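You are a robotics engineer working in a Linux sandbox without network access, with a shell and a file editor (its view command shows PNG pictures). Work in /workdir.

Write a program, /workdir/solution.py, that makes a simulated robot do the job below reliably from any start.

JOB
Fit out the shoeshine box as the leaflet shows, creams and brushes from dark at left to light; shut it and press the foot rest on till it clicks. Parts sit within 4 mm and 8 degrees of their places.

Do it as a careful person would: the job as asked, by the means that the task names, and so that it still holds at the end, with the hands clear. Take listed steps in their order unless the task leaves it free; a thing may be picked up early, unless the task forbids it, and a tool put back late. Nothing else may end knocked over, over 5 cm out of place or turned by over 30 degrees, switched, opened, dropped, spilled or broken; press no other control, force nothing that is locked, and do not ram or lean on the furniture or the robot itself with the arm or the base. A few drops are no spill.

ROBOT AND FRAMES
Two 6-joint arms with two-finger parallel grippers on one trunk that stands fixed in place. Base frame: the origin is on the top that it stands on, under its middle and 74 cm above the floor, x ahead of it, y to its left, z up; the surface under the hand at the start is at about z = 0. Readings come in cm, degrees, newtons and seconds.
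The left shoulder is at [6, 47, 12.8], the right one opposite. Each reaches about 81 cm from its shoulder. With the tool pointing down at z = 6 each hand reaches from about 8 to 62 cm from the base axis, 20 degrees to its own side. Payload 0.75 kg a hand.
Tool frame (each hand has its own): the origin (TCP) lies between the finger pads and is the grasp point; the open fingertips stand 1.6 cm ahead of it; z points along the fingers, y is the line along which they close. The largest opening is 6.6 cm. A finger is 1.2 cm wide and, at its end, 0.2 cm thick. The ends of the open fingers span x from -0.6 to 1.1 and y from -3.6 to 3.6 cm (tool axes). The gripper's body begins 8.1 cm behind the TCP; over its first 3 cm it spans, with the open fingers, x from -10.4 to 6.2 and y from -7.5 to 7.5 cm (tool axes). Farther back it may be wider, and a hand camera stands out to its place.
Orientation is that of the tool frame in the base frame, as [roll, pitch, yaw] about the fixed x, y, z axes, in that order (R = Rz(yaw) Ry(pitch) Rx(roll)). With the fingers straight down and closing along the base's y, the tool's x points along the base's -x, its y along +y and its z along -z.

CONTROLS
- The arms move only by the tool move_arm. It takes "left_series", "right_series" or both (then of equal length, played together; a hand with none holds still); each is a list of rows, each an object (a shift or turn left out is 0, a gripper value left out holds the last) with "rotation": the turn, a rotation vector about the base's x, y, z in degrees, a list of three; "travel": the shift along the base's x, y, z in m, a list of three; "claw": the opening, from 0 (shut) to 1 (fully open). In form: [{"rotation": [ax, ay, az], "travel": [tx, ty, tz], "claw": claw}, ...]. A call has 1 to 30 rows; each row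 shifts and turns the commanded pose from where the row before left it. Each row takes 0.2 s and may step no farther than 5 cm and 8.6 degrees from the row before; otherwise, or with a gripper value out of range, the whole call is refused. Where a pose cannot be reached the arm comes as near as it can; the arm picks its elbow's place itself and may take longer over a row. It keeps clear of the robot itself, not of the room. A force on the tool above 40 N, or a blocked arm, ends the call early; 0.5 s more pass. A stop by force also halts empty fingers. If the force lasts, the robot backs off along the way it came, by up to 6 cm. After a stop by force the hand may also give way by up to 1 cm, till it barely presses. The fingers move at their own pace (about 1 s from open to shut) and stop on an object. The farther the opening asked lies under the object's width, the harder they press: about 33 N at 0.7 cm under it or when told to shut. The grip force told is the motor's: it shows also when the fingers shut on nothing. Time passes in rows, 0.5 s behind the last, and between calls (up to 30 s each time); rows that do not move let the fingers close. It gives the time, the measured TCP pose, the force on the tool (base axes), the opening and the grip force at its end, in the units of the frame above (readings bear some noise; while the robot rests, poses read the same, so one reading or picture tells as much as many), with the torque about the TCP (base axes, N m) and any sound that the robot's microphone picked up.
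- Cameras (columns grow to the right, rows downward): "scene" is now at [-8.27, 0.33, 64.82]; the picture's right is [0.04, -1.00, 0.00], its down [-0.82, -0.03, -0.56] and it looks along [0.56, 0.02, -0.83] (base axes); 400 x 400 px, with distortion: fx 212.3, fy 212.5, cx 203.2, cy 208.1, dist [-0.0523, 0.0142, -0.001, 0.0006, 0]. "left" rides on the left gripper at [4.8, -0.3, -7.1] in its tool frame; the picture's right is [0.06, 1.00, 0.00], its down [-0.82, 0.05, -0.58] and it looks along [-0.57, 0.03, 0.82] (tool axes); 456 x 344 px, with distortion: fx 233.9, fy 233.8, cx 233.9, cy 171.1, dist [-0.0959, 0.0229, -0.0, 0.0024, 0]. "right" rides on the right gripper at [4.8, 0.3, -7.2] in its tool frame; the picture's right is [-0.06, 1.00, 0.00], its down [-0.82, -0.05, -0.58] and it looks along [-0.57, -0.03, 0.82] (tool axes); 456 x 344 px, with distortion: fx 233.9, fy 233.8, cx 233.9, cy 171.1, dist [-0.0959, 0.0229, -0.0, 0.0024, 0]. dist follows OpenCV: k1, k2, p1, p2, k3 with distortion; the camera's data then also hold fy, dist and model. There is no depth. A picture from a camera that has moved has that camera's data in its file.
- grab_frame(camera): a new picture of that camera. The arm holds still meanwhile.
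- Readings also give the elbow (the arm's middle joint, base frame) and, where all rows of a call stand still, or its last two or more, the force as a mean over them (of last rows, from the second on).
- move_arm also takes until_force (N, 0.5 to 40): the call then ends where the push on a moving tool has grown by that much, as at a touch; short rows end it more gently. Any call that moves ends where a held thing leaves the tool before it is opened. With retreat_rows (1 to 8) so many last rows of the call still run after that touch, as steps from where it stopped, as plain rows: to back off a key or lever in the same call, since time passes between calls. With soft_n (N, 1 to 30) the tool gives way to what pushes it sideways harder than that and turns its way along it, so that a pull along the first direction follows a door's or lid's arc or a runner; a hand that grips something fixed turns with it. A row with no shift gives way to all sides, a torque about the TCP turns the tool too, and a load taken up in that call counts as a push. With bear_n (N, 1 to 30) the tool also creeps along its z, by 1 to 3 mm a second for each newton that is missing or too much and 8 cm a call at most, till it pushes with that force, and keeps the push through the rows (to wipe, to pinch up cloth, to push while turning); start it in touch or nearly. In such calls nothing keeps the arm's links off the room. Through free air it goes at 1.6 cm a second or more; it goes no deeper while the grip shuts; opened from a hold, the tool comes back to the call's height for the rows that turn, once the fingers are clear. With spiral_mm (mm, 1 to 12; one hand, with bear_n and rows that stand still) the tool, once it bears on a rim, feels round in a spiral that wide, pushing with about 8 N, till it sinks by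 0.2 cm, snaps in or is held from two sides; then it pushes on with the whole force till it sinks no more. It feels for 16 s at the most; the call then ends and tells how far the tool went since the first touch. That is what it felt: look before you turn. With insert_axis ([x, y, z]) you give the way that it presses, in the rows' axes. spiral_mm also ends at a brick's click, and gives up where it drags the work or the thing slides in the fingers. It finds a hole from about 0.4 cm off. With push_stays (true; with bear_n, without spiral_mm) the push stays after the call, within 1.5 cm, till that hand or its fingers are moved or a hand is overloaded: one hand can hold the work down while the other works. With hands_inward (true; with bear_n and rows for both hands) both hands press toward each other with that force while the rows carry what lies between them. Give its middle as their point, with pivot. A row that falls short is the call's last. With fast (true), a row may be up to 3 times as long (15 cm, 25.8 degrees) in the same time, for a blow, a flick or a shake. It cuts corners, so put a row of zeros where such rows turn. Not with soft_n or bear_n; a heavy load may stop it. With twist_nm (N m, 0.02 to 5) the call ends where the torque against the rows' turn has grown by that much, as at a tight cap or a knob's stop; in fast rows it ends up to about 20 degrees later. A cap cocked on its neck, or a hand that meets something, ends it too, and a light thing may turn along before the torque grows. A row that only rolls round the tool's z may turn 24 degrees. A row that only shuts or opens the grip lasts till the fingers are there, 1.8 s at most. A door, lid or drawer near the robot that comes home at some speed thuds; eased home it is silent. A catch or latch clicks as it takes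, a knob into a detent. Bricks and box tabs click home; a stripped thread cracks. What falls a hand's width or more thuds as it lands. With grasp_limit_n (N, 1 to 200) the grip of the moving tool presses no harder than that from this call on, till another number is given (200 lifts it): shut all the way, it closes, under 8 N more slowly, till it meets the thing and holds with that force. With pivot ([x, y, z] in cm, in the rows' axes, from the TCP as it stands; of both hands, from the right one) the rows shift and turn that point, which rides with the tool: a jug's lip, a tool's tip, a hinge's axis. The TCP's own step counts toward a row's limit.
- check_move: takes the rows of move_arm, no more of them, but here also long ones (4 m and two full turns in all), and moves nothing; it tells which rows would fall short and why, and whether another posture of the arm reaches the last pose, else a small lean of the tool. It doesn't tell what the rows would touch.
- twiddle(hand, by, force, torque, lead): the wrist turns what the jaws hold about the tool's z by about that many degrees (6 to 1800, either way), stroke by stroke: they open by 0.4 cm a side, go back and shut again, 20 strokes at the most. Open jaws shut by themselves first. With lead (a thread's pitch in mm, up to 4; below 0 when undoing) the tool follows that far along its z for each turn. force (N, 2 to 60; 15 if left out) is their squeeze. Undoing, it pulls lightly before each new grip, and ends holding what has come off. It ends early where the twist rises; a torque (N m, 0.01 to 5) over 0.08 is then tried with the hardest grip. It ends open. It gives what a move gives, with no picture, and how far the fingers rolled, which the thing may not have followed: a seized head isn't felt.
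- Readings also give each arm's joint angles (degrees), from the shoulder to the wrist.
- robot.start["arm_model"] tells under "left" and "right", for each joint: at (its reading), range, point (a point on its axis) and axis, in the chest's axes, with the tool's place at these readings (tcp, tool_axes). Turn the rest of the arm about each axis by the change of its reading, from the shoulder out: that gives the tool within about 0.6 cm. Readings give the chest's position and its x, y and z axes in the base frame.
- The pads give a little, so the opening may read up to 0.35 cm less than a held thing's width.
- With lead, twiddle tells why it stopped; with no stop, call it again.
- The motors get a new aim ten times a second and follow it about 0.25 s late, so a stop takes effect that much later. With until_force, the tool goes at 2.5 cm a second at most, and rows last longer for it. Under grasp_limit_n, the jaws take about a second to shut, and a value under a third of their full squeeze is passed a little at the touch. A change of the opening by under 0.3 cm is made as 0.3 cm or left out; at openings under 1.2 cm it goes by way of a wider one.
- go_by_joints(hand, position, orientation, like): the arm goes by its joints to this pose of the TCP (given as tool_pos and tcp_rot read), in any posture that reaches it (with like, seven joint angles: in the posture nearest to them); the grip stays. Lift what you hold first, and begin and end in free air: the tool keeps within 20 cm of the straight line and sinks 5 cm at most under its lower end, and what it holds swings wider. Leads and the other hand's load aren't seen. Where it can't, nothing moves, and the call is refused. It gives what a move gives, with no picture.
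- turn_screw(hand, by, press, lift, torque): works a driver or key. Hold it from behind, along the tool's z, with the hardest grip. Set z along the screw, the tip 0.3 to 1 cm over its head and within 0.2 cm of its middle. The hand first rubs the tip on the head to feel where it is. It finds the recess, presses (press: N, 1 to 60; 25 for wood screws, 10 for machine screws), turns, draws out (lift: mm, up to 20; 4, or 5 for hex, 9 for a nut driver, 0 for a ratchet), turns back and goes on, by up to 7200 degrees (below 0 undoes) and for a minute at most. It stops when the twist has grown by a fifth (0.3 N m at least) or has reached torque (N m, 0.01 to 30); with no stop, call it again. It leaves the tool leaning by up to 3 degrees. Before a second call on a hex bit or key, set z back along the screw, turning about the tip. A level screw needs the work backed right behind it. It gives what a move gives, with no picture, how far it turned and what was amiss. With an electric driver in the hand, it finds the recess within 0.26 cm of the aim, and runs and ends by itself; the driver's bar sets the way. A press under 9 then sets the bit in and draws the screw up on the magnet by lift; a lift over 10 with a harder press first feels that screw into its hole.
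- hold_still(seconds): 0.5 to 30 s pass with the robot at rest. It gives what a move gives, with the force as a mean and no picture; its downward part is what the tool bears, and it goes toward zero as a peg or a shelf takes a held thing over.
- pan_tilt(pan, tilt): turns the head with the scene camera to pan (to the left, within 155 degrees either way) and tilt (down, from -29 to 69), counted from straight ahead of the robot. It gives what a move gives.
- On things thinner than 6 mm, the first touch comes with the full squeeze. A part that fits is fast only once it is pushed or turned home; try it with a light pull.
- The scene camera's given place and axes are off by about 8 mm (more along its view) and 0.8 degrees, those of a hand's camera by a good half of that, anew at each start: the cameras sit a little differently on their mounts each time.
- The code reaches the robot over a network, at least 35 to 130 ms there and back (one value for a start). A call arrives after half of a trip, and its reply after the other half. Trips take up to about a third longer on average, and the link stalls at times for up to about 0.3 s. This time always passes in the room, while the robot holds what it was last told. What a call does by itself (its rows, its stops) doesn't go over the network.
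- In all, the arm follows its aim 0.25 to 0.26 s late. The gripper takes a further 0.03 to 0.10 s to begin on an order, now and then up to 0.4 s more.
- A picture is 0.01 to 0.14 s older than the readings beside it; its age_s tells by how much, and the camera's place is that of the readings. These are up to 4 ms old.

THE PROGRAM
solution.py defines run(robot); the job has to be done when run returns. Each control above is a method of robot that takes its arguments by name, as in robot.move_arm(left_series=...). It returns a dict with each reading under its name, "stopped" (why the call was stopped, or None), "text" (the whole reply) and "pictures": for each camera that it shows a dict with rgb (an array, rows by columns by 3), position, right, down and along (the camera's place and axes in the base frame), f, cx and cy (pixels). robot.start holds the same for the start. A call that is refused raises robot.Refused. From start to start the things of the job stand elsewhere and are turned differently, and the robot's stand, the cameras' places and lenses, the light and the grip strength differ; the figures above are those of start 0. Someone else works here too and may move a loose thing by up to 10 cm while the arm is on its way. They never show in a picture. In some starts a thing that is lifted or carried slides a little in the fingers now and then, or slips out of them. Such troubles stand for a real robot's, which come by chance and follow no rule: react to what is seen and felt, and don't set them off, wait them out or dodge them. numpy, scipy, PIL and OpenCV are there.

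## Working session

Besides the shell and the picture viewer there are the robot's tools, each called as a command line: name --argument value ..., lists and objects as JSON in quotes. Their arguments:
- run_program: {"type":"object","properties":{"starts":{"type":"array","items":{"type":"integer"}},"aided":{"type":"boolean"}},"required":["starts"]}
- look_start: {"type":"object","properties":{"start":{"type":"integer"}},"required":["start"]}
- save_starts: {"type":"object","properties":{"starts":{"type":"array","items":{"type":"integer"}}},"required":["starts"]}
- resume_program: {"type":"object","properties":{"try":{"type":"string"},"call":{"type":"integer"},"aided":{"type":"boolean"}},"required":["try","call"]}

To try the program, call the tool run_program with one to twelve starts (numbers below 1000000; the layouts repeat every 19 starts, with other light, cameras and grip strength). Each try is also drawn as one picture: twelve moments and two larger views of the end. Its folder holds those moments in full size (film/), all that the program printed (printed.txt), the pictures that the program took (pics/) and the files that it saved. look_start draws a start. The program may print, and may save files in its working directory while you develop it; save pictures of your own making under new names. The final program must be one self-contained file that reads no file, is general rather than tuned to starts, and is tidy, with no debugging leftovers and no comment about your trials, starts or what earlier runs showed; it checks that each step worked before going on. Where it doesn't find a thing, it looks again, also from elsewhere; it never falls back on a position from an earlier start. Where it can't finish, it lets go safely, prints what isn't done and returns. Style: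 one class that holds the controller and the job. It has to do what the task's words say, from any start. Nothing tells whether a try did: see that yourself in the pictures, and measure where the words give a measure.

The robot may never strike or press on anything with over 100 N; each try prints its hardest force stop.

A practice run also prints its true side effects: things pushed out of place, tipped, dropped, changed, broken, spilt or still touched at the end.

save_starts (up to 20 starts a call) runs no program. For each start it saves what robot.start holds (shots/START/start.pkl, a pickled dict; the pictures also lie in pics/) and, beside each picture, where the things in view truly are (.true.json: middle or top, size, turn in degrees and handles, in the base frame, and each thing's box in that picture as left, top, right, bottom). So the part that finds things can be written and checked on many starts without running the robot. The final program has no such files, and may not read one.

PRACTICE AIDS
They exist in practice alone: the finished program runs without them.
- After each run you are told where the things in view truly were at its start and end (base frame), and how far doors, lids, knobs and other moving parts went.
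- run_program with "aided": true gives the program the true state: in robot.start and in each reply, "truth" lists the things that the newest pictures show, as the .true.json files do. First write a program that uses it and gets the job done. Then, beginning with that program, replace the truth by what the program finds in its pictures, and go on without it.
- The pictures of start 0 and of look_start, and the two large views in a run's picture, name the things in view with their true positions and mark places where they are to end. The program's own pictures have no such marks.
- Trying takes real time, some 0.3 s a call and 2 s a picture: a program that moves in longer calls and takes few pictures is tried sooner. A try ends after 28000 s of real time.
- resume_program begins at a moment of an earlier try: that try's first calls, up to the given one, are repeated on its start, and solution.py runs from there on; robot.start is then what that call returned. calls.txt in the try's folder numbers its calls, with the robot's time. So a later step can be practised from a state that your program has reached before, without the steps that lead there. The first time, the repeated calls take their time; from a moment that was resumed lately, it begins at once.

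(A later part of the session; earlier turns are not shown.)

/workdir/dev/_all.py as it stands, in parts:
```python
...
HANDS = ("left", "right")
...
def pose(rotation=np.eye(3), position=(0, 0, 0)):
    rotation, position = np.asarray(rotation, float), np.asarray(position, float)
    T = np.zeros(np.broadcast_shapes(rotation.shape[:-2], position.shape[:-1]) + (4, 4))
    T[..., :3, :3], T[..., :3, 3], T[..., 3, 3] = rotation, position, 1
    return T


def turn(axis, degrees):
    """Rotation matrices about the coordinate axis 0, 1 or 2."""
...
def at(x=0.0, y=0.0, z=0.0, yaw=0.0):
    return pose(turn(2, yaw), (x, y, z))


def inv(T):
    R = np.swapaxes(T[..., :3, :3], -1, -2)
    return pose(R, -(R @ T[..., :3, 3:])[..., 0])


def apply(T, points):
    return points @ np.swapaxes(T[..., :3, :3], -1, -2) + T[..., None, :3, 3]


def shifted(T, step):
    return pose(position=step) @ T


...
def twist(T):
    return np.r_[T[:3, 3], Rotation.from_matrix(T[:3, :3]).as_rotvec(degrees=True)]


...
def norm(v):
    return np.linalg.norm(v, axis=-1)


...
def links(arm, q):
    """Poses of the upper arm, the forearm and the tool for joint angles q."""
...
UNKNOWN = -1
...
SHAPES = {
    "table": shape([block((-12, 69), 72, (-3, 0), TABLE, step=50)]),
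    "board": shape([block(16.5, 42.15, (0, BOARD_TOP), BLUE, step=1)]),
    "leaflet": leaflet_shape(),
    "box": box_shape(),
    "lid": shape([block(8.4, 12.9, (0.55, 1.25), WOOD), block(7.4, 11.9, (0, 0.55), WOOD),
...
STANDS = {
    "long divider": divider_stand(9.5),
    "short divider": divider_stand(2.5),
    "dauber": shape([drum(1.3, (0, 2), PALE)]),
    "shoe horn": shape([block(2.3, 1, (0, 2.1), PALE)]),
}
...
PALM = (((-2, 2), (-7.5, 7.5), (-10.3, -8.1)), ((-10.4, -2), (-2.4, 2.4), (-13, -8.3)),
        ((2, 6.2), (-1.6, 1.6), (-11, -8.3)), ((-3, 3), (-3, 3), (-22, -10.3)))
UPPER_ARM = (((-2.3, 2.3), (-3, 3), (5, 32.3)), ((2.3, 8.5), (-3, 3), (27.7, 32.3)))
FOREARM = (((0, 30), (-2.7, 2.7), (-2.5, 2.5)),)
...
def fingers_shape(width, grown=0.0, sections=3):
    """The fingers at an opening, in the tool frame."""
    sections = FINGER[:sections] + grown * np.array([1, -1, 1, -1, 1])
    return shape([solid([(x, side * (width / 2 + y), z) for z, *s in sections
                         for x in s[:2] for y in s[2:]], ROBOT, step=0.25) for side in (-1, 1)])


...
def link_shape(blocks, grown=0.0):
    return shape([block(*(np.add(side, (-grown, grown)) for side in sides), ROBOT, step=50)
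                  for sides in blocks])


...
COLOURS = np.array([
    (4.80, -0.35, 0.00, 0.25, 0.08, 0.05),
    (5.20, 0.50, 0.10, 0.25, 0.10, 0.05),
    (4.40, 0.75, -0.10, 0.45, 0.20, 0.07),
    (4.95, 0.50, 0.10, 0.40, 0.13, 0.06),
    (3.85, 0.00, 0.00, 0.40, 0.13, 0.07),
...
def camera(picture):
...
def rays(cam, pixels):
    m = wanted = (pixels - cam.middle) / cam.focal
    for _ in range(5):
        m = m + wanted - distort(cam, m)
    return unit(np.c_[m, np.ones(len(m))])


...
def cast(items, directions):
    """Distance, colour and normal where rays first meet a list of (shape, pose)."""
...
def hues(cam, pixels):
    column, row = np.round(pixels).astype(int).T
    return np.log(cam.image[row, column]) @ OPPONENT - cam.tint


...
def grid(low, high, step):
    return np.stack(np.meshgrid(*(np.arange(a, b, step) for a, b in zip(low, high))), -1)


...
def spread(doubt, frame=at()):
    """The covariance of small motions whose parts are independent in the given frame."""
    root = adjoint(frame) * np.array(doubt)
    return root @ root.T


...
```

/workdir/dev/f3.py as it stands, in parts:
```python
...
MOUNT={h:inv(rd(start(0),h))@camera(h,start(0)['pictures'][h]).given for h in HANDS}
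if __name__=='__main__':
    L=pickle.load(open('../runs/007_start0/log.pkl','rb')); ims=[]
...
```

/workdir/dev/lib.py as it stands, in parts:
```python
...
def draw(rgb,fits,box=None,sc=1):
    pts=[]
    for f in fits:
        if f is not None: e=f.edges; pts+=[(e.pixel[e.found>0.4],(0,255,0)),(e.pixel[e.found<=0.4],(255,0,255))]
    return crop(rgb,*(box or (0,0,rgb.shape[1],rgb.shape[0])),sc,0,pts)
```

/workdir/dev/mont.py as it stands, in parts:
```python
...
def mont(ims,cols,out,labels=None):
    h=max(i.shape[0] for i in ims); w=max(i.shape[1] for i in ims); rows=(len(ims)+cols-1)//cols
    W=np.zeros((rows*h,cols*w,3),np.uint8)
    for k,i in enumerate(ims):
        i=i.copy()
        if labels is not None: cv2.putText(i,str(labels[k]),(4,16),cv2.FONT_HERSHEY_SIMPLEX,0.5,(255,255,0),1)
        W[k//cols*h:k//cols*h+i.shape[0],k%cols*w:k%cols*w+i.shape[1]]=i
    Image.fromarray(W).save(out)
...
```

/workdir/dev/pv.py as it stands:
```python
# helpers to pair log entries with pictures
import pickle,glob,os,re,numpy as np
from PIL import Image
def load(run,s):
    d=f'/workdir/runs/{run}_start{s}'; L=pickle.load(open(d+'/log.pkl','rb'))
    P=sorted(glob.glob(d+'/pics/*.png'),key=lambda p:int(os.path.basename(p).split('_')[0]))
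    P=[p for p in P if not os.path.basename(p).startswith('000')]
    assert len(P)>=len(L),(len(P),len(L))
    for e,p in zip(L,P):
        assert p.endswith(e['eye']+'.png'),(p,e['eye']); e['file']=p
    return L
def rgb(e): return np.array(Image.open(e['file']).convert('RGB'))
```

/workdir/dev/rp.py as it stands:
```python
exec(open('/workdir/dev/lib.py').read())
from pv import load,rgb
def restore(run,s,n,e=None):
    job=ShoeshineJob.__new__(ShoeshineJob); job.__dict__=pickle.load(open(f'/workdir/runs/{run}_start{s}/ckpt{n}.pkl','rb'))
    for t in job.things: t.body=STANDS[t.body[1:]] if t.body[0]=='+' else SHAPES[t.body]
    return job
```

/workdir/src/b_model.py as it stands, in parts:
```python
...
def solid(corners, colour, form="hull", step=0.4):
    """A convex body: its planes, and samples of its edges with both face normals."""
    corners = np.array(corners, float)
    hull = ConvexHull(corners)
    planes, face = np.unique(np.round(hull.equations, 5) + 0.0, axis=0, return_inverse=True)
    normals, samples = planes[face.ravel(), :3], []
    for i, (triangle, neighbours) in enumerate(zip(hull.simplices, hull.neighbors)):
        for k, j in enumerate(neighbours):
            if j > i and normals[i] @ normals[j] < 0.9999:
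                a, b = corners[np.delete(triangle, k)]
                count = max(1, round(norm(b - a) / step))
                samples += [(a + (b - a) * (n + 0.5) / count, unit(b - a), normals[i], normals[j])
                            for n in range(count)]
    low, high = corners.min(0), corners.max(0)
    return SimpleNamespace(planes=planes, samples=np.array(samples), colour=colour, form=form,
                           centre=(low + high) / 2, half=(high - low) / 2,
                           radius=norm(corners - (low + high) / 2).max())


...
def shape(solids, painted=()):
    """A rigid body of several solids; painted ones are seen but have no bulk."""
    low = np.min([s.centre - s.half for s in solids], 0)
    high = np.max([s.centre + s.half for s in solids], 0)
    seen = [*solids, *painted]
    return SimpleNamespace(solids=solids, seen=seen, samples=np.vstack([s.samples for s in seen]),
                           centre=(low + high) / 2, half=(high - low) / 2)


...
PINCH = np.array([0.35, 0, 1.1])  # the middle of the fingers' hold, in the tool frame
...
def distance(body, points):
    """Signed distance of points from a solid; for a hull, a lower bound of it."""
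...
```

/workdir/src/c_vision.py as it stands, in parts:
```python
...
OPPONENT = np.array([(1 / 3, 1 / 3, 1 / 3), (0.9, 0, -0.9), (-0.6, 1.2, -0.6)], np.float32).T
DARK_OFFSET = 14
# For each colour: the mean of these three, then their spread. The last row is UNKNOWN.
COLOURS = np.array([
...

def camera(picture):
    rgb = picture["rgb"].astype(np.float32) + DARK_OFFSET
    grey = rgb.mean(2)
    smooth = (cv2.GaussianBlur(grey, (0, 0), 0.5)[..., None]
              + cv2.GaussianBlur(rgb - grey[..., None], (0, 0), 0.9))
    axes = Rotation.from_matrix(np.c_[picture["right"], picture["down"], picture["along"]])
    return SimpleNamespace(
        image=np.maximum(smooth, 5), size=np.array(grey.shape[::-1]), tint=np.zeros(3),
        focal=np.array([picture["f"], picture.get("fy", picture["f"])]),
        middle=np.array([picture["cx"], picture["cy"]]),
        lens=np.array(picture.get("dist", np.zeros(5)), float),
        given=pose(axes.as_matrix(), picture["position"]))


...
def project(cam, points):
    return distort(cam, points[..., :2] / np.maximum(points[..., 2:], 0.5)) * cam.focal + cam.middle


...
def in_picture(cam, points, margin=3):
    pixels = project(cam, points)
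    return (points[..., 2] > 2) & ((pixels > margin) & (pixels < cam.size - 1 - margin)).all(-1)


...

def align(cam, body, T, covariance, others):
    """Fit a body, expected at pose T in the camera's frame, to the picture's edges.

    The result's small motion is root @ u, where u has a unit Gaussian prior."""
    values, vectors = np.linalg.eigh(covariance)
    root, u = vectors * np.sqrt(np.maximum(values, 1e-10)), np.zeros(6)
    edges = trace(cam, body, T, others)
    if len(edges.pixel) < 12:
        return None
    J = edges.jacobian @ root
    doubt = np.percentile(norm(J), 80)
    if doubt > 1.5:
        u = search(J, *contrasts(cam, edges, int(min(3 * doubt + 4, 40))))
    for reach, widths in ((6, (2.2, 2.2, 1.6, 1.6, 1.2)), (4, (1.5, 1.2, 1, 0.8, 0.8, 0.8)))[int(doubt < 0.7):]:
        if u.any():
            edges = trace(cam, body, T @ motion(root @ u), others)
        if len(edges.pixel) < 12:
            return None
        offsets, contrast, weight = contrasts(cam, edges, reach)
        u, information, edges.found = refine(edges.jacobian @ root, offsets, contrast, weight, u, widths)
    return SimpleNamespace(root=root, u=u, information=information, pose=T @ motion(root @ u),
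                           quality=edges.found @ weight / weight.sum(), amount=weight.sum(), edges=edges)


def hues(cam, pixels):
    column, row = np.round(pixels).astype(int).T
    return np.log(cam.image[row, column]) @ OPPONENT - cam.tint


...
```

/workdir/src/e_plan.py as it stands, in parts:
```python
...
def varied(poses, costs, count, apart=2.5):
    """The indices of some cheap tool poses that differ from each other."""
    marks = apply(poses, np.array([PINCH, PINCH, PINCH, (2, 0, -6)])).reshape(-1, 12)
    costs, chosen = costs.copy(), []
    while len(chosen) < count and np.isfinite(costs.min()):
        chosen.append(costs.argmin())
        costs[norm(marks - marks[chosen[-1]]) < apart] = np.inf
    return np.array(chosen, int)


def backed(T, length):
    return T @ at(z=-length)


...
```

```bash
cd /workdir/dev; python3 - <<'E'
exec(open('rp.py').read())
import re
for s in (1,7):
  for n in sorted(int(re.findall(r'ckpt(\d+)',f)[0]) for f in glob.glob(f'/workdir/runs/015_start{s}/ckpt*')):
    job=restore('015',s,n)
    print(s,n,[ ((links(a,a.command)[2]-links(a,a.reading)[2])[:3,3].round(1),a.lead.round(1)) for a in job.arms])
for s in (0,1):
  for n in sorted(int(re.findall(r'ckpt(\d+)',f)[0]) for f in glob.glob(f'/workdir/runs/014_start{s}/ckpt*'))[::2]:
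    job=restore('014',s,n)
    print(s,n,[ ((links(a,a.command)[2]-links(a,a.reading)[2])[:3,3].round(1),a.lead.round(1)) for a in job.arms])
E
grep -l "joints allow" -r ../runs/*/printed.txt | head -3; grep -h "joints allow" -r ../runs/*/printed.txt ../runs/*/dev.txt| cut -c1-400 | head -3
```

```text
1 15 [(array([-0.3,  0. ,  0.7]), array([-0.8, -0.4,  0.2,  1.4, -0.6, -0.8])), (array([-0.3, -0.1,  0.5]), array([ 1. , -1. ,  1.6, -1.8, -1.7,  0.9]))]
1 81 [(array([ 0.1, -0. ,  0.6]), array([ 0.1, -0.3, -0.8,  0. ,  0.4, -0.1])), (array([-0.8,  0.7,  3.3]), array([ 0.8, -2.7,  1.1,  1. , -1. ,  0.2]))]
1 203 [(array([0.1, 0.5, 1.2]), array([ 1.2,  0.2, -1.7, -1.1, -0. ,  0.1])), (array([-1.4,  0.8,  4.6]), array([ 1.3, -3.6, -4.4,  0.3,  2.6,  0.5]))]
1 278 [(array([ 0.3, -0.3,  3.3]), array([-0.2, -2.2, -0.5, -2.2,  0.2,  0.3])), (array([-0.8,  1.6,  7.9]), array([ 0. , -3.8, -6. ,  4.9,  2.8, -6. ]))]
1 353 [(array([-0.1,  0.3,  1.1]), array([ 0.3, -0.7,  0.4,  0. ,  0.6, -0.1])), (array([-0.8,  1.4,  7.9]), array([ 0. , -3.1, -6. ,  5.7,  4.3, -6. ]))]
7 15 [(array([-0.4,  0.2,  0.6]), array([-0.2, -0.8,  0.8,  0.7, -0.8, -0.4])), (array([-0.4,  0.1,  0.6]), array([ 1. , -1.2,  1.8, -1.5, -1.9,  0.5]))]
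7 93 [(array([-0. , -0.1,  0.3]), array([-0.4, -0.8,  0.5,  0.6, -0.6,  0.1])), (array([-0.1, -0.1,  1.4]), array([ 0. , -1.1,  1.2, -0. , -0.6, -0. ]))]
7 205 [(array([-0.5,  0.2, -0.7]), array([ 0. , -1.3,  2.8,  0.4, -1.4,  0.2])), (array([ 0.9, -1.4,  3. ]), array([-1. , -5.5,  3.4,  2. , -3.2, -0.7]))]
7 272 [(array([ 1.5, -0.2,  3.5]), array([ 0.9, -1.2, -2.4, -1.9,  0.6,  1.5])), (array([-0.2,  0.3,  5.9]), array([-0.5,  1.7, -6. ,  6. ,  6. , -6. ]))]
0 15 [(array([-0.1,  0.2,  0.5]), array([ 0.8, -0.2,  0.3, -1.3, -0.6,  0.7])), (array([-0.5, -0. ,  0.5]), array([ 1.1, -1. ,  1.7, -1.7, -1.4,  1.1]))]
0 154 [(array([0.2, 0.2, 0.3]), array([ 0.6, -0.2, -0.6, -0.5,  1.3,  1.1])), (array([0.1, 0.3, 1.6]), array([ 0.1, -0. , -1.4, -0.4,  0.7,  0.2]))]
0 243 [(array([ 0.1, -0.1,  0.6]), array([-0.1, -0.5, -0.9,  0.6,  0.8,  0.2])), (array([0.2, 0.2, 2.1]), array([ 0.1,  0.2, -2.3, -0.3,  1.2, -0.1]))]
0 342 [(array([-0. ,  0. ,  0.5]), array([ 0.1, -0.8, -0.2,  0.1,  0.5,  0.5])), (array([-0. ,  0.3,  0.4]), array([-0.2,  0.4, -1.2,  0.9,  1.5, -0.7]))]
0 413 [(array([0. , 0.2, 0.1]), array([ 0.8, -1.1,  1. , -2.8, -1.2,  2.8])), (array([-0.1,  0.3,  1. ]), array([-0.1, -0.8,  1.1,  1.7, -1.2, -0.8]))]
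0 482 [(array([-0. ,  0.3,  0.5]), array([ 0.6, -1.3,  1.4, -2.6, -0.7,  3.1])), (array([-0.1,  0.2,  2.2]), array([-0.3, -1.3,  0.6,  1.9, -0.7, -1.4]))]
1 15 [(array([-0.3, -0.2,  0.5]), array([-1. , -0.7,  0.9,  1.2, -1.3, -0.8])), (array([-0.3, -0.1,  0.5]), array([ 0.8, -0.8,  1.5, -1.4, -1.5,  0.8]))]
1 191 [(array([ 0.1, -0.3,  0.5]), array([-0.3, -1.3,  1.3, -1. , -1.9,  1.6])), (array([0.1, 0.4, 1.3]), array([ 0.1,  0.4, -1.7, -0.1,  0.6, -0.1]))]
1 330 [(array([ 0.1, -0.2,  0.8]), array([-0.5, -1.4,  1. , -0.1, -2.1,  0.6])), (array([0.3, 0.1, 2.3]), array([-0.1, -0.3, -1.5, -0.2,  0.7,  0.5]))]
1 427 [(array([ 0.3, -0.2,  0.7]), array([-0.4, -1.3,  0.5,  0.2, -1.8,  0.4])), (array([-0.1,  0.3, -0.3]), array([-0.3,  0.3, -0.2,  2.3,  0.1, -2.1]))]
1 500 [(array([ 0.1, -0.4,  0.3]), array([-0.4,  0.1, -1.9,  1.4,  0.9, -1.3])), (array([-0. ,  0.5,  0.1]), array([-0.3, -1. ,  1.3,  1.6, -1.9, -0.6]))]
1 563 [(array([0.1, 0. , 0.5]), array([-0.1, -2.2,  2.7,  0.6, -2.8,  0.1])), (array([0.1, 0. , 1.7]), array([-0.5, -1.2,  1.4,  2. , -1.6, -1.5]))]
../runs/003_start0/printed.txt
../runs/004_start0/printed.txt
right joints allow a turn about the tool's z of: [120.0, -230.0]
STOP None ['right hand out of reach, approached as far as the arm can: row 12 (row 12: the arm is stretched; short by 1.4 cm and 8.0 degrees)', "right joints allow a turn about the tool's z of: [320.0, -30.0]"]
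STOP None ['right hand out of reach, approached as far as the arm can: row 1 (row 1: the arm is stretched; short by 1.8 cm and 5.0 degrees)', "right joints allow a turn about the tool's z of: [320.0, -30.0]"]
```

```bash
cd /workdir
cd dev; cat > c1.py <<'E'
exec(open('rp.py').read())
ALL={**SHAPES,**{'+'+k:v for k,v in STANDS.items()}}
def entry_cam(e):
    cam=camera({**e['pic'],'rgb':rgb(e)}); return cam
def entry_items(e,without=()):
    W=inv(e['C']); items=[(ALL[b],T) for i,(k,b,T,f) in enumerate(e['things']) if i not in without]
    for n,(q,w,P,F,U,*_) in zip(HANDS,e['arms']):
        g=.06 if n==e['eye'] else .25
        b=[(fingers_shape(round(w,1),g),P),(link_shape(PALM,3*g),P),(link_shape(FOREARM,6*g),F),(link_shape(UPPER_ARM,6*g),U)]
        items+=b[:1] if n==e['eye'] else b
    return [(b,W@T) for b,T in items]
if __name__=='__main__':
  D=[]
  for run,ss in (('014',range(6)),('015',range(1,9))):
    for s in ss:
        L=load(run,s); idx=sorted(set(list(range(5))+list(range(5,len(L),9))))
        for i in idx:
            e=L[i]; cam=entry_cam(e); items=entry_items(e)
            px=grid((4,4),cam.size-4,2 if e['eye']=='scene' else 4).reshape(-1,2); d=rays(cam,px)
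            # per solid id
            best=np.full(len(px),1e3); ident=np.full(len(px),-1); 
            dep,col,nor=cast(items,d)
            for j,(b,T) in enumerate(items[:len(e['things'])]):
                dd,cc,_=cast([(b,T)],d); ident[(dd==dep)&(cc!=UNKNOWN)]=list(ALL).index(e['things'][j][1])
            H=len(np.unique(px[:,1])); key=(col*100+ident).reshape(H,-1).astype(np.float32)
            inner=(cv2.erode(key,np.ones((3,3)))==cv2.dilate(key,np.ones((3,3)))).ravel()&(col!=UNKNOWN)
            D.append(dict(run=run,s=s,i=i,eye=e['eye'],h=hues(cam,px[inner]).astype(np.float32),col=col[inner].astype(np.int8),ident=ident[inner].astype(np.int8),up=(nor[inner]@e['C'][2,:3]).astype(np.float32)))
  pickle.dump(D,open('/tmp/col.pkl','wb')); print(len(D))
E
time python3 c1.py
```

```text
240
real	0m11.795s
user	0m12.916s
sys	0m0.324s
```

```bash
cd /workdir/dev; cat > c2.py <<'E'
exec(open('c1.py').read().split('if __name__')[0])
D=pickle.load(open('/tmp/col.pkl','rb')); N='BLUE TABLE WOOD PALE BLACK BROWN WHITE CREAM GREY RED ORANGE BRASS CARD ROBOT'.split()
M=COLOURS[:,:3].copy(); S=COLOURS[:,3:].copy()
for it in range(6):
    for d in D:
        k=np.isin(d['col'],(BLUE,TABLE,WOOD)); t=np.zeros(3)
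        for slack in (4,3,2,1.5,1):
            e=d['h'][k]-t-M[d['col'][k]]; s=S[d['col'][k]]; w=np.exp(-.5*((e/s/slack)**2).sum(1))[:,None]/s**2; t=t+(w*e).sum(0)/(w.sum(0)+100)
        d['t']=t; d['n']=k.sum()
    good=[d for d in D if d['n']>300]; t0=np.median([d['t'] for d in good],0)
    h=np.vstack([d['h']-d['t']+t0 for d in good]); c=np.concatenate([d['col'] for d in good]); ident=np.concatenate([d['ident'] for d in good]); up=np.concatenate([d['up'] for d in good])
    for k in range(14):
        M[k]=np.median(h[c==k],0); S[k]=np.diff(np.percentile(h[c==k],[12,88],axis=0),axis=0)[0]/2.35
print('tint sd',np.std([d['t'] for d in good],0),'scene',np.mean([d['t'] for d in good if d['eye']=='scene'],0),np.std([d['t'] for d in good if d['eye']=='scene'],0))
for k in range(14):
    print(N[k],M[k],S[k])
    for j in np.unique(ident[c==k]):
      for nm,m2 in (('top',up>.7),('side',up<=.7)):
        m=(c==k)&(ident==j)&m2
        if m.sum()>60 and k!=ROBOT: print('    %-14s %-4s %6d'%(list(ALL)[j],nm,m.sum()),np.median(h[m],0),np.diff(np.percentile(h[m],[12,88],axis=0),axis=0)[0]/2.35)
E
python3 c2.py
```

```text
tint sd [0.29 0.1  0.02] scene [-0.01  0.03  0.  ] [0.04 0.04 0.01]
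BLUE [ 4.73 -0.25  0.02] [0.16 0.02 0.01]
    board          top  130445 [ 4.73 -0.25  0.02] [0.16 0.02 0.01]
    board          side     66 [4.73 0.33 0.04] [0.12 0.22 0.03]
TABLE [5.05 0.39 0.11] [0.46 0.18 0.05]
    table          top  244907 [5.05 0.39 0.11] [0.46 0.18 0.05]
WOOD [ 4.42  0.62 -0.03] [0.49 0.22 0.04]
    box            top  133577 [ 4.57  0.56 -0.02] [0.5  0.2  0.03]
    box            side 153668 [ 4.08  0.71 -0.05] [0.42 0.22 0.05]
    lid            top  112286 [ 4.61  0.58 -0.02] [0.29 0.18 0.02]
    lid            side   5074 [ 3.83  0.9  -0.04] [0.39 0.15 0.03]
PALE [4.71 0.51 0.12] [0.62 0.2  0.04]
    box            side   1526 [4.43 0.5  0.11] [0.67 0.17 0.05]
    long divider   top    6614 [5.71 0.21 0.13] [0.45 0.17 0.04]
    long divider   side  23848 [4.62 0.56 0.12] [0.51 0.16 0.03]
    short divider  top    2445 [5.23 0.28 0.1 ] [0.48 0.17 0.03]
    short divider  side  10885 [4.59 0.57 0.13] [0.43 0.16 0.03]
    black cream    side    228 [4.81 0.5  0.19] [0.38 0.08 0.01]
    brown cream    side    322 [4.88 0.43 0.18] [0.31 0.06 0.01]
    white cream    side    205 [4.59 0.49 0.17] [0.29 0.06 0.02]
    cream brush    side     80 [3.9  0.41 0.11] [0.33 0.05 0.02]
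    +long divider  side     81 [3.82 0.41 0.08] [0.25 0.11 0.04]
    +short divider top     154 [5.07 0.34 0.1 ] [0.13 0.07 0.01]
    +short divider side    139 [4.35 0.49 0.11] [0.26 0.07 0.02]
    +dauber        side    228 [4.6  0.5  0.13] [0.23 0.07 0.02]
    +shoe horn     top     148 [5.05 0.39 0.11] [0.1  0.06 0.02]
    +shoe horn     side    498 [4.61 0.5  0.13] [0.22 0.07 0.02]
BLACK [4.17 0.11 0.01] [0.63 0.09 0.03]
    box            top      82 [ 3.08  0.43 -0.08] [0.35 0.18 0.05]
    black cream    top    2026 [4.67 0.06 0.02] [0.38 0.12 0.05]
    black cream    side   1113 [3.74 0.08 0.01] [0.94 0.19 0.04]
    black brush    top    2300 [4.11 0.14 0.01] [0.43 0.06 0.02]
    black brush    side    657 [3.35 0.09 0.01] [0.25 0.06 0.02]
BROWN [ 4.79  0.71 -0.05] [0.52 0.27 0.07]
    brown cream    top    2187 [ 4.88  0.62 -0.04] [0.35 0.21 0.08]
    brown cream    side    597 [ 4.02  1.   -0.09] [0.25 0.14 0.04]
WHITE [5.44 0.05 0.02] [0.21 0.06 0.01]
    white cream    top    4187 [5.47 0.04 0.01] [0.11 0.05 0.01]
    white cream    side    994 [5.11 0.08 0.02] [0.26 0.07 0.01]
CREAM [5.29 0.12 0.05] [0.12 0.06 0.02]
    cream brush    top    3506 [5.29 0.11 0.05] [0.1  0.05 0.02]
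    cream brush    side    259 [5.07 0.26 0.1 ] [0.13 0.04 0.01]
GREY [3.57 0.04 0.01] [0.47 0.05 0.02]
    foot rest      top   12081 [3.55 0.03 0.01] [0.5  0.03 0.02]
    foot rest      side   3057 [3.53 0.06 0.01] [0.29 0.06 0.02]
    dauber         top     480 [4.22 0.16 0.  ] [0.39 0.07 0.01]
    dauber         side   1450 [ 3.66  0.14 -0.01] [0.43 0.09 0.03]
RED [ 4.23  1.3  -0.63] [0.14 0.04 0.04]
    shoe horn      side    438 [ 4.23  1.3  -0.63] [0.14 0.04 0.04]
ORANGE [4.75 0.76 0.13] [0.38 0.11 0.04]
    dauber         side   1987 [4.75 0.76 0.13] [0.38 0.11 0.04]
BRASS [3.98 1.36 0.45] [0.44 0.2  0.23]
    lid            top     209 [4.   1.36 0.47] [0.38 0.17 0.2 ]
CARD [5.08 0.1  0.03] [0.55 0.22 0.04]
    leaflet        top   17913 [5.08 0.09 0.04] [0.23 0.03 0.01]
    leaflet        side  45846 [5.08 0.14 0.03] [0.63 0.29 0.05]
ROBOT [3.76 0.11 0.03] [0.66 0.13 0.03]
```

```bash
cd /workdir/dev; cat > c3.py <<'E'
exec(open('c1.py').read().split('if __name__')[0])
D=pickle.load(open('/tmp/col.pkl','rb')); N='BLUE TABLE WOOD PALE BLACK BROWN WHITE CREAM GREY RED ORANGE BRASS CARD ROBOT'.split()
M=COLOURS[:,:3].copy(); S=COLOURS[:,3:6].copy(); K=np.zeros(15)
def resid(h,c,t):
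    e=h-t-M[c]; e[:,1]-=K[c]*(h[:,0]-M[c,0]); return e
for it in range(8):
    for d in D:
        k=np.isin(d['col'],(BLUE,TABLE,WOOD,CARD)); t=np.zeros(3)
        for slack in (4,3,2,1.5,1):
            e=resid(d['h'][k],d['col'][k],t); s=S[d['col'][k]]; w=np.exp(-.5*((e/s/slack)**2).sum(1))[:,None]/s**2; t=t+(w*e).sum(0)/(w.sum(0)+100)
        d['t']=t; d['n']=k.sum()
    good=[d for d in D if d['n']>300]; t0=np.median([d['t'] for d in good],0)
    for d in D: d['t']=d['t']-t0
    # equal weight per picture and class
    H=[];T=[];C=[];rg=np.random.default_rng(0)
    for d in good:
        for k in np.unique(d['col']):
            i=np.nonzero(d['col']==k)[0]; i=rg.choice(i,min(len(i),100 if d['i']>4 else 200),replace=False); H.append(d['h'][i]); T.append(np.tile(d['t'],(len(i),1))); C.append(d['col'][i])
    h,t,c=np.vstack(H),np.vstack(T),np.concatenate(C)
    for k in range(14):
        m=c==k; M[k,0]=np.median((h-t)[m,0]); M[k,2]=np.median((h-t)[m,2]); x=h[m,0]-M[k,0]; y=(h-t)[m,1]; w=np.ones(len(x))
        for _ in range(8): p=np.polyfit(x,y,1,w=w); w=1/np.sqrt(1+((y-np.polyval(p,x))/.06)**2)
        K[k],M[k,1]=p
        S[k]=np.maximum(np.diff(np.percentile(resid(h[m],c[m],t[m]),[8,92],axis=0),axis=0)[0]/2.8,(.18,.035,.018))
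print('tint sd',np.std([d['t'] for d in good],0),'scene',np.mean([d['t'] for d in good if d['eye']=='scene'],0),np.std([d['t'] for d in good if d['eye']=='scene'],0))
for k in range(14): print(N[k],M[k],S[k],round(K[k],2))
E
python3 c3.py
```

```text
tint sd [0.24 0.07 0.02] scene [-0.07  0.03  0.01] [0.04 0.04 0.01]
BLUE [ 4.71 -0.26  0.02] [0.18 0.04 0.02] -0.02
TABLE [5.13 0.38 0.11] [0.31 0.15 0.05] -0.35
WOOD [ 4.34  0.66 -0.02] [0.47 0.18 0.04] -0.28
PALE [4.62 0.52 0.12] [0.52 0.1  0.03] -0.28
BLACK [4.2  0.09 0.02] [0.56 0.1  0.03] -0.03
BROWN [ 4.85  0.54 -0.04] [0.39 0.11 0.07] -0.62
WHITE [5.42 0.01 0.02] [0.22 0.04 0.02] -0.22
CREAM [5.36 0.11 0.05] [0.18 0.04 0.02] -0.43
GREY [3.86 0.06 0.01] [0.46 0.08 0.02] -0.05
RED [ 4.19  1.29 -0.64] [0.18 0.04 0.05] -0.15
ORANGE [4.55 0.8  0.13] [0.33 0.06 0.03] -0.2
BRASS [3.91 1.32 0.46] [0.5  0.31 0.22] -0.04
CARD [5.04 0.14 0.03] [0.49 0.14 0.04] -0.33
ROBOT [3.67 0.11 0.03] [0.63 0.1  0.03] -0.02
```

```bash
cd /workdir; python3 - <<'E'
import re
s=open('src/c_vision.py').read()
a=s.index('# For each colour: the mean'); b=s.index('def camera')
s=s[:a]+'''# For each colour: the mean of these three, their spread, and how the first hue changes
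# with the brightness. The last row is for UNKNOWN.
COLOURS = np.array([
    (4.71, -0.26, 0.02, 0.25, 0.06, 0.025, -0.02),
    (5.13, 0.38, 0.11, 0.31, 0.11, 0.04, -0.35),
    (4.34, 0.66, -0.02, 0.47, 0.16, 0.04, -0.28),
    (4.70, 0.50, 0.12, 0.52, 0.10, 0.035, -0.28),
    (4.00, 0.09, 0.01, 0.52, 0.09, 0.03, -0.03),
    (4.70, 0.66, -0.05, 0.39, 0.14, 0.07, -0.55),
    (5.40, 0.02, 0.02, 0.22, 0.06, 0.025, -0.22),
    (5.33, 0.12, 0.05, 0.20, 0.06, 0.025, -0.43),
    (3.80, 0.06, 0.01, 0.46, 0.08, 0.025, -0.05),
    (4.19, 1.20, -0.60, 0.30, 0.20, 0.12, -0.15),
    (4.60, 0.79, 0.13, 0.35, 0.10, 0.04, -0.20),
    (4.10, 1.20, 0.40, 0.50, 0.30, 0.22, -0.04),
    (5.04, 0.10, 0.03, 0.40, 0.08, 0.03, -0.15),
    (3.67, 0.11, 0.03, 0.60, 0.10, 0.03, -0.02),
    (4.70, 0.25, 0.04, 0.70, 0.40, 0.12, 0.00)], np.float32)


'''+s[b:]
s=s.replace('def align(cam, body, T, covariance, others):','def align(cam, body, T, covariance, others, close=False):')
s=s.replace("    if doubt > 1.5:\n","    if doubt > 1.5 and not close:\n")
s=s[:s.index('def hues(')].rstrip()+'\n'
open('src/c_vision.py','w').write(s)
s=open('src/b_model.py').read()
s=s.replace('''    return SimpleNamespace(planes=planes, samples=np.array(samples), colour=colour, form=form,
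                           centre=''','''    return SimpleNamespace(planes=planes, samples=np.array(samples), colour=colour, form=form,
                           triangles=corners[hull.simplices], normals=normals,
                           centre=''')
s=s.replace('''    return SimpleNamespace(solids=solids, seen=seen, samples=np.vstack([s.samples for s in seen]),
''','''    return SimpleNamespace(solids=solids, seen=seen, samples=np.vstack([s.samples for s in seen]),
                           corners=np.unique(np.vstack([s.triangles for s in solids]).reshape(-1, 3), axis=0),
''')
open('src/b_model.py','w').write(s)
E
cat > src/d_find.py <<'E'


# ---------------------------------------------------------- finding things

def grid(low, high, step):
    return np.stack(np.meshgrid(*(np.arange(a, b, step) for a, b in zip(low, high))), -1).reshape(-1, 2)


def misfit(cam, pixels, colour):
    """How the colours at some pixels differ from the expected ones, and the usual spread of that."""
    column, row = np.round(pixels).astype(int).T
    error = np.log(cam.image[row, column]) @ OPPONENT - COLOURS[colour, :3]
    error[:, 1] -= COLOURS[colour, 6] * error[:, 0]
    return error - cam.tint, COLOURS[colour, 3:6]


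def likelihood(cam, pixels, colour):
    """Log density of the colours at some pixels, with a floor for whatever is not modelled."""
    error, usual = misfit(cam, pixels, colour)
    return np.log(np.exp(-0.5 * ((error / usual) ** 2).sum(-1)) / usual.prod(-1) + 12)


def balance(cam, items):
    """Estimate the picture's exposure and colour cast from the things that are known."""
    pixels = grid((4, 4), cam.size - 4, 8)
    colour = cast(items, rays(cam, pixels))[1]
    known = (colour != UNKNOWN) & (colour != ROBOT)
    for slack in (3, 2, 1.5, 1):
        error, usual = misfit(cam, pixels[known], colour[known])
        weight = np.exp(-0.5 * ((error / usual / slack) ** 2).sum(1))[:, None] / usual ** 2
        prior = 30 / np.array([0.25, 0.07, 0.02]) ** 2
        cam.tint = cam.tint + ((weight * error).sum(0) - prior * cam.tint) / (weight.sum(0) + prior)


def evidence(cam, body, T, others):
    """Compare the picture with and without a body.

    Gives the mean gain in log likelihood, the number of pixels, and the share of it that shows."""
    points = apply(T, body.corners)
    pixels = np.clip(project(cam, points), 0, cam.size - 1)
    low, high = pixels.min(0), pixels.max(0)
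    step = max(1, round(np.sqrt(np.prod(high - low) / 1200)))
    pixels = grid(np.ceil(low), high, step)
    directions = rays(cam, pixels)
    depth, colour, _ = cast([(body, T)], directions)
    pixels, directions, depth, colour = (v[colour != UNKNOWN] for v in (pixels, directions, depth, colour))
    behind, other, _ = cast(others, directions)
    shows = depth < behind + 0.05
    gain = likelihood(cam, pixels[shows], colour[shows]) - likelihood(cam, pixels[shows], other[shows])
    inside = in_picture(cam, apply(T, body.samples[::3, 0]), 0).mean()
    return SimpleNamespace(gain=gain.sum() / (len(gain) + 1), pixels=len(gain) * step ** 2,
                           share=inside * len(gain) / (len(shows) + 1))


def surprises(cam, items):
    """For every second pixel: how much better each colour explains it than the known things do."""
    pixels = grid((0, 0), cam.size, 2)
    directions = rays(cam, pixels)
    depth, colour, _ = cast(items, directions)
    gains = np.array([likelihood(cam, pixels, each) for each in range(ROBOT)]) - likelihood(cam, pixels, colour)
    return SimpleNamespace(directions=directions, depth=depth, gains=gains * (colour != ROBOT), colour=colour)


def skin(body, random, count=500):
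    """Evenly spread points on a body's surface, with their normals and colours."""
    triangles, normals = (np.vstack([getattr(s, key) for s in body.solids]) for key in ("triangles", "normals"))
    colours = np.concatenate([[s.colour] * len(s.normals) for s in body.solids])
    areas = norm(np.cross(triangles[:, 1] - triangles[:, 0], triangles[:, 2] - triangles[:, 0]))
    k = random.choice(len(areas), count, p=areas / areas.sum())
    points = np.einsum("nk,nkj->nj", random.dirichlet((1, 1, 1), count), triangles[k])
    bare = np.min([distance(s, points + 0.05 * normals[k]) for s in body.solids], 0) > 0
    return SimpleNamespace(points=points[bare], normals=normals[k][bare], colours=colours[k][bare])


def colour_scores(cam, surprise, surface, poses, count):
    """How much of the picture a body would explain at each of many poses in the camera's frame."""
    points = apply(poses, surface.points[:count])
    ranges = norm(points)
    facing = -(surface.normals[:count] @ np.swapaxes(poses[:, :3, :3], 1, 2) * points).sum(-1) / ranges
    cells = np.round(project(cam, points) / 2).astype(int)
    size = (cam.size + 1) // 2
    inside = ((cells >= 0) & (cells < size)).all(-1) & (points[..., 2] > 2)
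    cells = (cells[..., 1] * size[0] + cells[..., 0]) * inside
    shows = inside & (ranges < surprise.depth[cells] + 0.8) & (facing > 0)
    return (surprise.gains[surface.colours[:count], cells] * shows * facing / ranges ** 2).mean(1)


def candidates(cam, view, surprise, body, rests, allowed, count=3):
    """The likeliest places of a body that lies in one of some poses, shifted and turned about z."""
    random, W = np.random.default_rng(0), inv(view)
    surface = skin(body, random)
    weights = np.maximum(surprise.gains - 1, 0)[surface.colours[:30]].mean(0) * (surprise.colour != UNKNOWN)
    directions = surprise.directions @ view[:3, :3].T
    reach = (rests[0, 2, 3] - view[2, 3]) / np.minimum(directions[:, 2], -0.05)
    weights = weights * allowed(view[:3, 3] + reach[:, None] * directions, 12) + 1e-12
    seeds = directions[random.choice(len(weights), 5000, p=weights / weights.sum())]
    poses = pose(turn(2, random.uniform(0, 360, 5000))) @ random.choice(rests, 5000)
    anchors = apply(poses, random.choice(surface.points, (5000, 1)))[:, 0]
    reach = (anchors[:, 2] - view[2, 3]) / np.minimum(seeds[:, 2], -0.05)
    poses = shifted(poses, view[:3, 3] + reach[:, None] * seeds - anchors)
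    size = norm(body.half)
    for stride, samples, kept in ((0.16, 60, 40), (0.09, 100, 24), (0.05, 150, 12), (0.025, 250, 6), (0, 400, count)):
        centres = apply(poses, body.centre[None])[:, 0]
        costs = np.where(allowed(centres, 0), -colour_scores(cam, surprise, surface, W @ poses, samples), np.inf)
        marks = np.c_[centres, 0.3 * size * np.abs(poses[:, :3, :3] @ (body.half / size))]
        best = spaced(marks, costs, kept, 0.3 * size)
        if not stride or not len(best):
            return poses[best][costs[best] < 0]
        steps = random.normal(size=(30, len(best), 3)) * stride * (np.arange(30) > 0)[:, None, None]
        poses = shifted(pose(turn(2, 80 * steps[..., 2])) @ shifted(poses[best], -centres[best]),
                        centres[best] + steps * (size, size, 0)).reshape(-1, 4, 4)


def spaced(marks, costs, count, apart):
    """The indices of some cheap choices whose marks lie apart."""
    costs, chosen = costs.copy(), []
    while len(chosen) < count and np.isfinite(costs.min()):
        chosen.append(costs.argmin())
        costs[norm(marks - marks[chosen[-1]]) < apart] = np.inf
    return np.array(chosen, int)


def lying(body, T, doubt):
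    """The covariance of a body's pose from its doubt along and about the base's axes."""
    return spread(doubt, inv(T) @ at(*apply(T, body.centre)[0]))


def judge(cam, body, T, covariance, others):
    """Fit a body near a pose, and rate the fit by its edges and its colours."""
    fit = align(cam, body, T, covariance, others)
    if fit:
        fit.seen = evidence(cam, body, fit.pose, others)
        fit.score = fit.quality ** 2 * np.clip(fit.seen.gain + 0.5, 0, 4) * np.sqrt(fit.seen.pixels)
    return fit


def find(cam, view, surprise, body, rests, allowed, others):
    """The best fit of a body that rests somewhere in a picture, tried both ways round."""
    fits, size = [], norm(body.half)
    for T in candidates(cam, view, surprise, body, rests, allowed):
        centre = apply(T, body.centre)[0]
        for turned in (T, shifted(at(yaw=180) @ shifted(T, -centre), centre)):
            doubt = (0.3 + 0.03 * size, 0.3 + 0.03 * size, 0.3, 1.2, 1.2, 4)
            fits.append(judge(cam, body, inv(view) @ turned, lying(body, turned, doubt), others))
    return max(filter(None, fits), key=lambda fit: fit.score, default=None)
E
python3 - <<'E'
s=open('/workdir/src/e_plan.py').read()
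a=s.index('    marks = apply(poses, np.array([PINCH, PINCH'); b=s.index('def backed')
s=s[:a]+'''    return spaced(apply(poses, np.array([PINCH, PINCH, PINCH, (2, 0, -6)])).reshape(-1, 12), costs, count, apart)


'''+s[b:]
open('/workdir/src/e_plan.py','w').write(s)
E
cd dev; cat > d1.py <<'E'
exec(open('c1.py').read().split('if __name__')[0])
# scene picture: board + leaflet from the raw start picture with parked arms
ims=[]
for run,s in [('014',k) for k in range(6)]+[('015',k) for k in (6,7,8)]:
    e=load(run,s)[0]; cam=entry_cam(e); e['C']=cam.given; T0=[t[2] for t in e['things']]; n=len(T0)
    items=entry_items(e,range(1,n)); fits=[]; out=''
    for kind,fl in (('board',0),('leaflet',0),('box',.9),('lid',.9)):
        t=time.time(); cam.tint=np.zeros(3); balance(cam,items); su=surprises(cam,items)
        f=find(cam,cam.given,su,SHAPES[kind],at(z=fl)[None],lambda p,m:(p[:,0]>0-m)&(p[:,0]<69+m)&(abs(p[:,1])<72+m),items)
        T=[t[2] for t in e['things'] if t[0]==kind][0]
        out+=' | %s %s q%.2f g%.1f sh%.2f %.1fs'%(kind,twist(inv(T)@cam.given@f.pose)[[0,1,5]].round(1),f.quality,f.seen.gain,f.seen.share,time.time()-t)
        items.append((SHAPES[kind],f.pose)); fits.append(f)
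    print(s,out); ims.append(np.array(draw(rgb(e),fits,(50,110,370,320),1.4)))
mont(ims,3,'/workdir/pics/m.png')
E
python3 d1.py
```

```text
0  | board [  -0.9    0.6 -179.7] q0.70 g1.3 sh1.00 0.3s | leaflet [-0.5  1.  -0. ] q0.47 g3.8 sh1.00 0.4s | box [-0.6  1.1  0.8] q0.67 g2.0 sh0.98 0.7s | lid [ 1.4  0.8 -0. ] q0.75 g2.5 sh1.00 0.4s
1  | board [0.7 3.2 0.9] q0.63 g1.3 sh0.99 0.3s | leaflet [0.2 1.6 0.9] q0.39 g3.9 sh1.00 0.4s | box [0.9 2.  1.1] q0.63 g2.0 sh1.00 0.7s | lid [   2.    -1.  -179.4] q0.74 g2.4 sh1.00 0.4s
2  | board [ 0.5  2.8 -0.5] q0.64 g1.1 sh1.00 0.3s | leaflet [ 1.4  0.2 13.8] q0.12 g2.7 sh0.99 0.3s | box [0.7 1.9 0. ] q0.64 g1.9 sh1.00 0.6s | lid [ 2.  -0.   0.3] q0.76 g2.2 sh0.98 0.4s
3  | board [-0.7 -2.5  0.4] q0.62 g1.2 sh1.00 0.3s | leaflet [-0.6 -1.8  0. ] q0.38 g3.9 sh1.00 0.3s | box [-0.4 -1.7  0.7] q0.62 g2.0 sh0.98 0.7s | lid [ -1.9   0.3 179.6] q0.68 g2.5 sh1.00 0.5s
4  | board [ 0.7  1.4 -0.5] q0.63 g1.2 sh0.99 0.3s | leaflet [-0.1  0.4 -0.6] q0.40 g3.8 sh1.00 0.4s | box [ 0.7 -0.   0.9] q0.59 g2.1 sh1.00 0.6s | lid [-0.5 -0.4 -0.7] q0.71 g2.5 sh1.00 0.4s
5  | board [ 1.   1.9 -0.9] q0.65 g1.2 sh0.98 0.3s | leaflet [ 0.5 -4.7 -0.6] q0.29 g3.0 sh1.00 0.3s | box [ 1.   0.5 -0.4] q0.61 g1.9 sh1.00 0.7s | lid [  0.4  -0.4 179.4] q0.74 g2.4 sh1.00 0.4s
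6  | board [ 0.6  1.4 -0.3] q0.67 g1.2 sh0.99 0.4s | leaflet [ 0.4  0.3 -0.1] q0.42 g3.7 sh1.00 0.3s | box [0.9 0.3 0.1] q0.60 g2.1 sh1.00 0.6s | lid [  0.2  -0.2 179.6] q0.68 g2.4 sh1.00 0.4s
7  | board [   0.2   -0.6 -179.8] q0.65 g1.2 sh1.00 0.3s | leaflet [1.3 0.5 6.2] q0.21 g3.2 sh1.00 0.3s | box [ 0.5  0.1 -0.3] q0.63 g2.1 sh0.99 0.6s | lid [  0.2  -0.1 179.8] q0.70 g2.4 sh1.00 0.4s
8  | board [ 1.6  1.7 -0.7] q0.58 g1.2 sh0.99 0.4s | leaflet [ 1.3  0.3 -0.4] q0.40 g3.9 sh1.00 0.4s | box [ 1.7  0.1 -0.4] q0.58 g1.9 sh1.00 0.7s | lid [ -0.1  -1.2 179.3] q0.73 g2.6 sh1.00 0.4s
```

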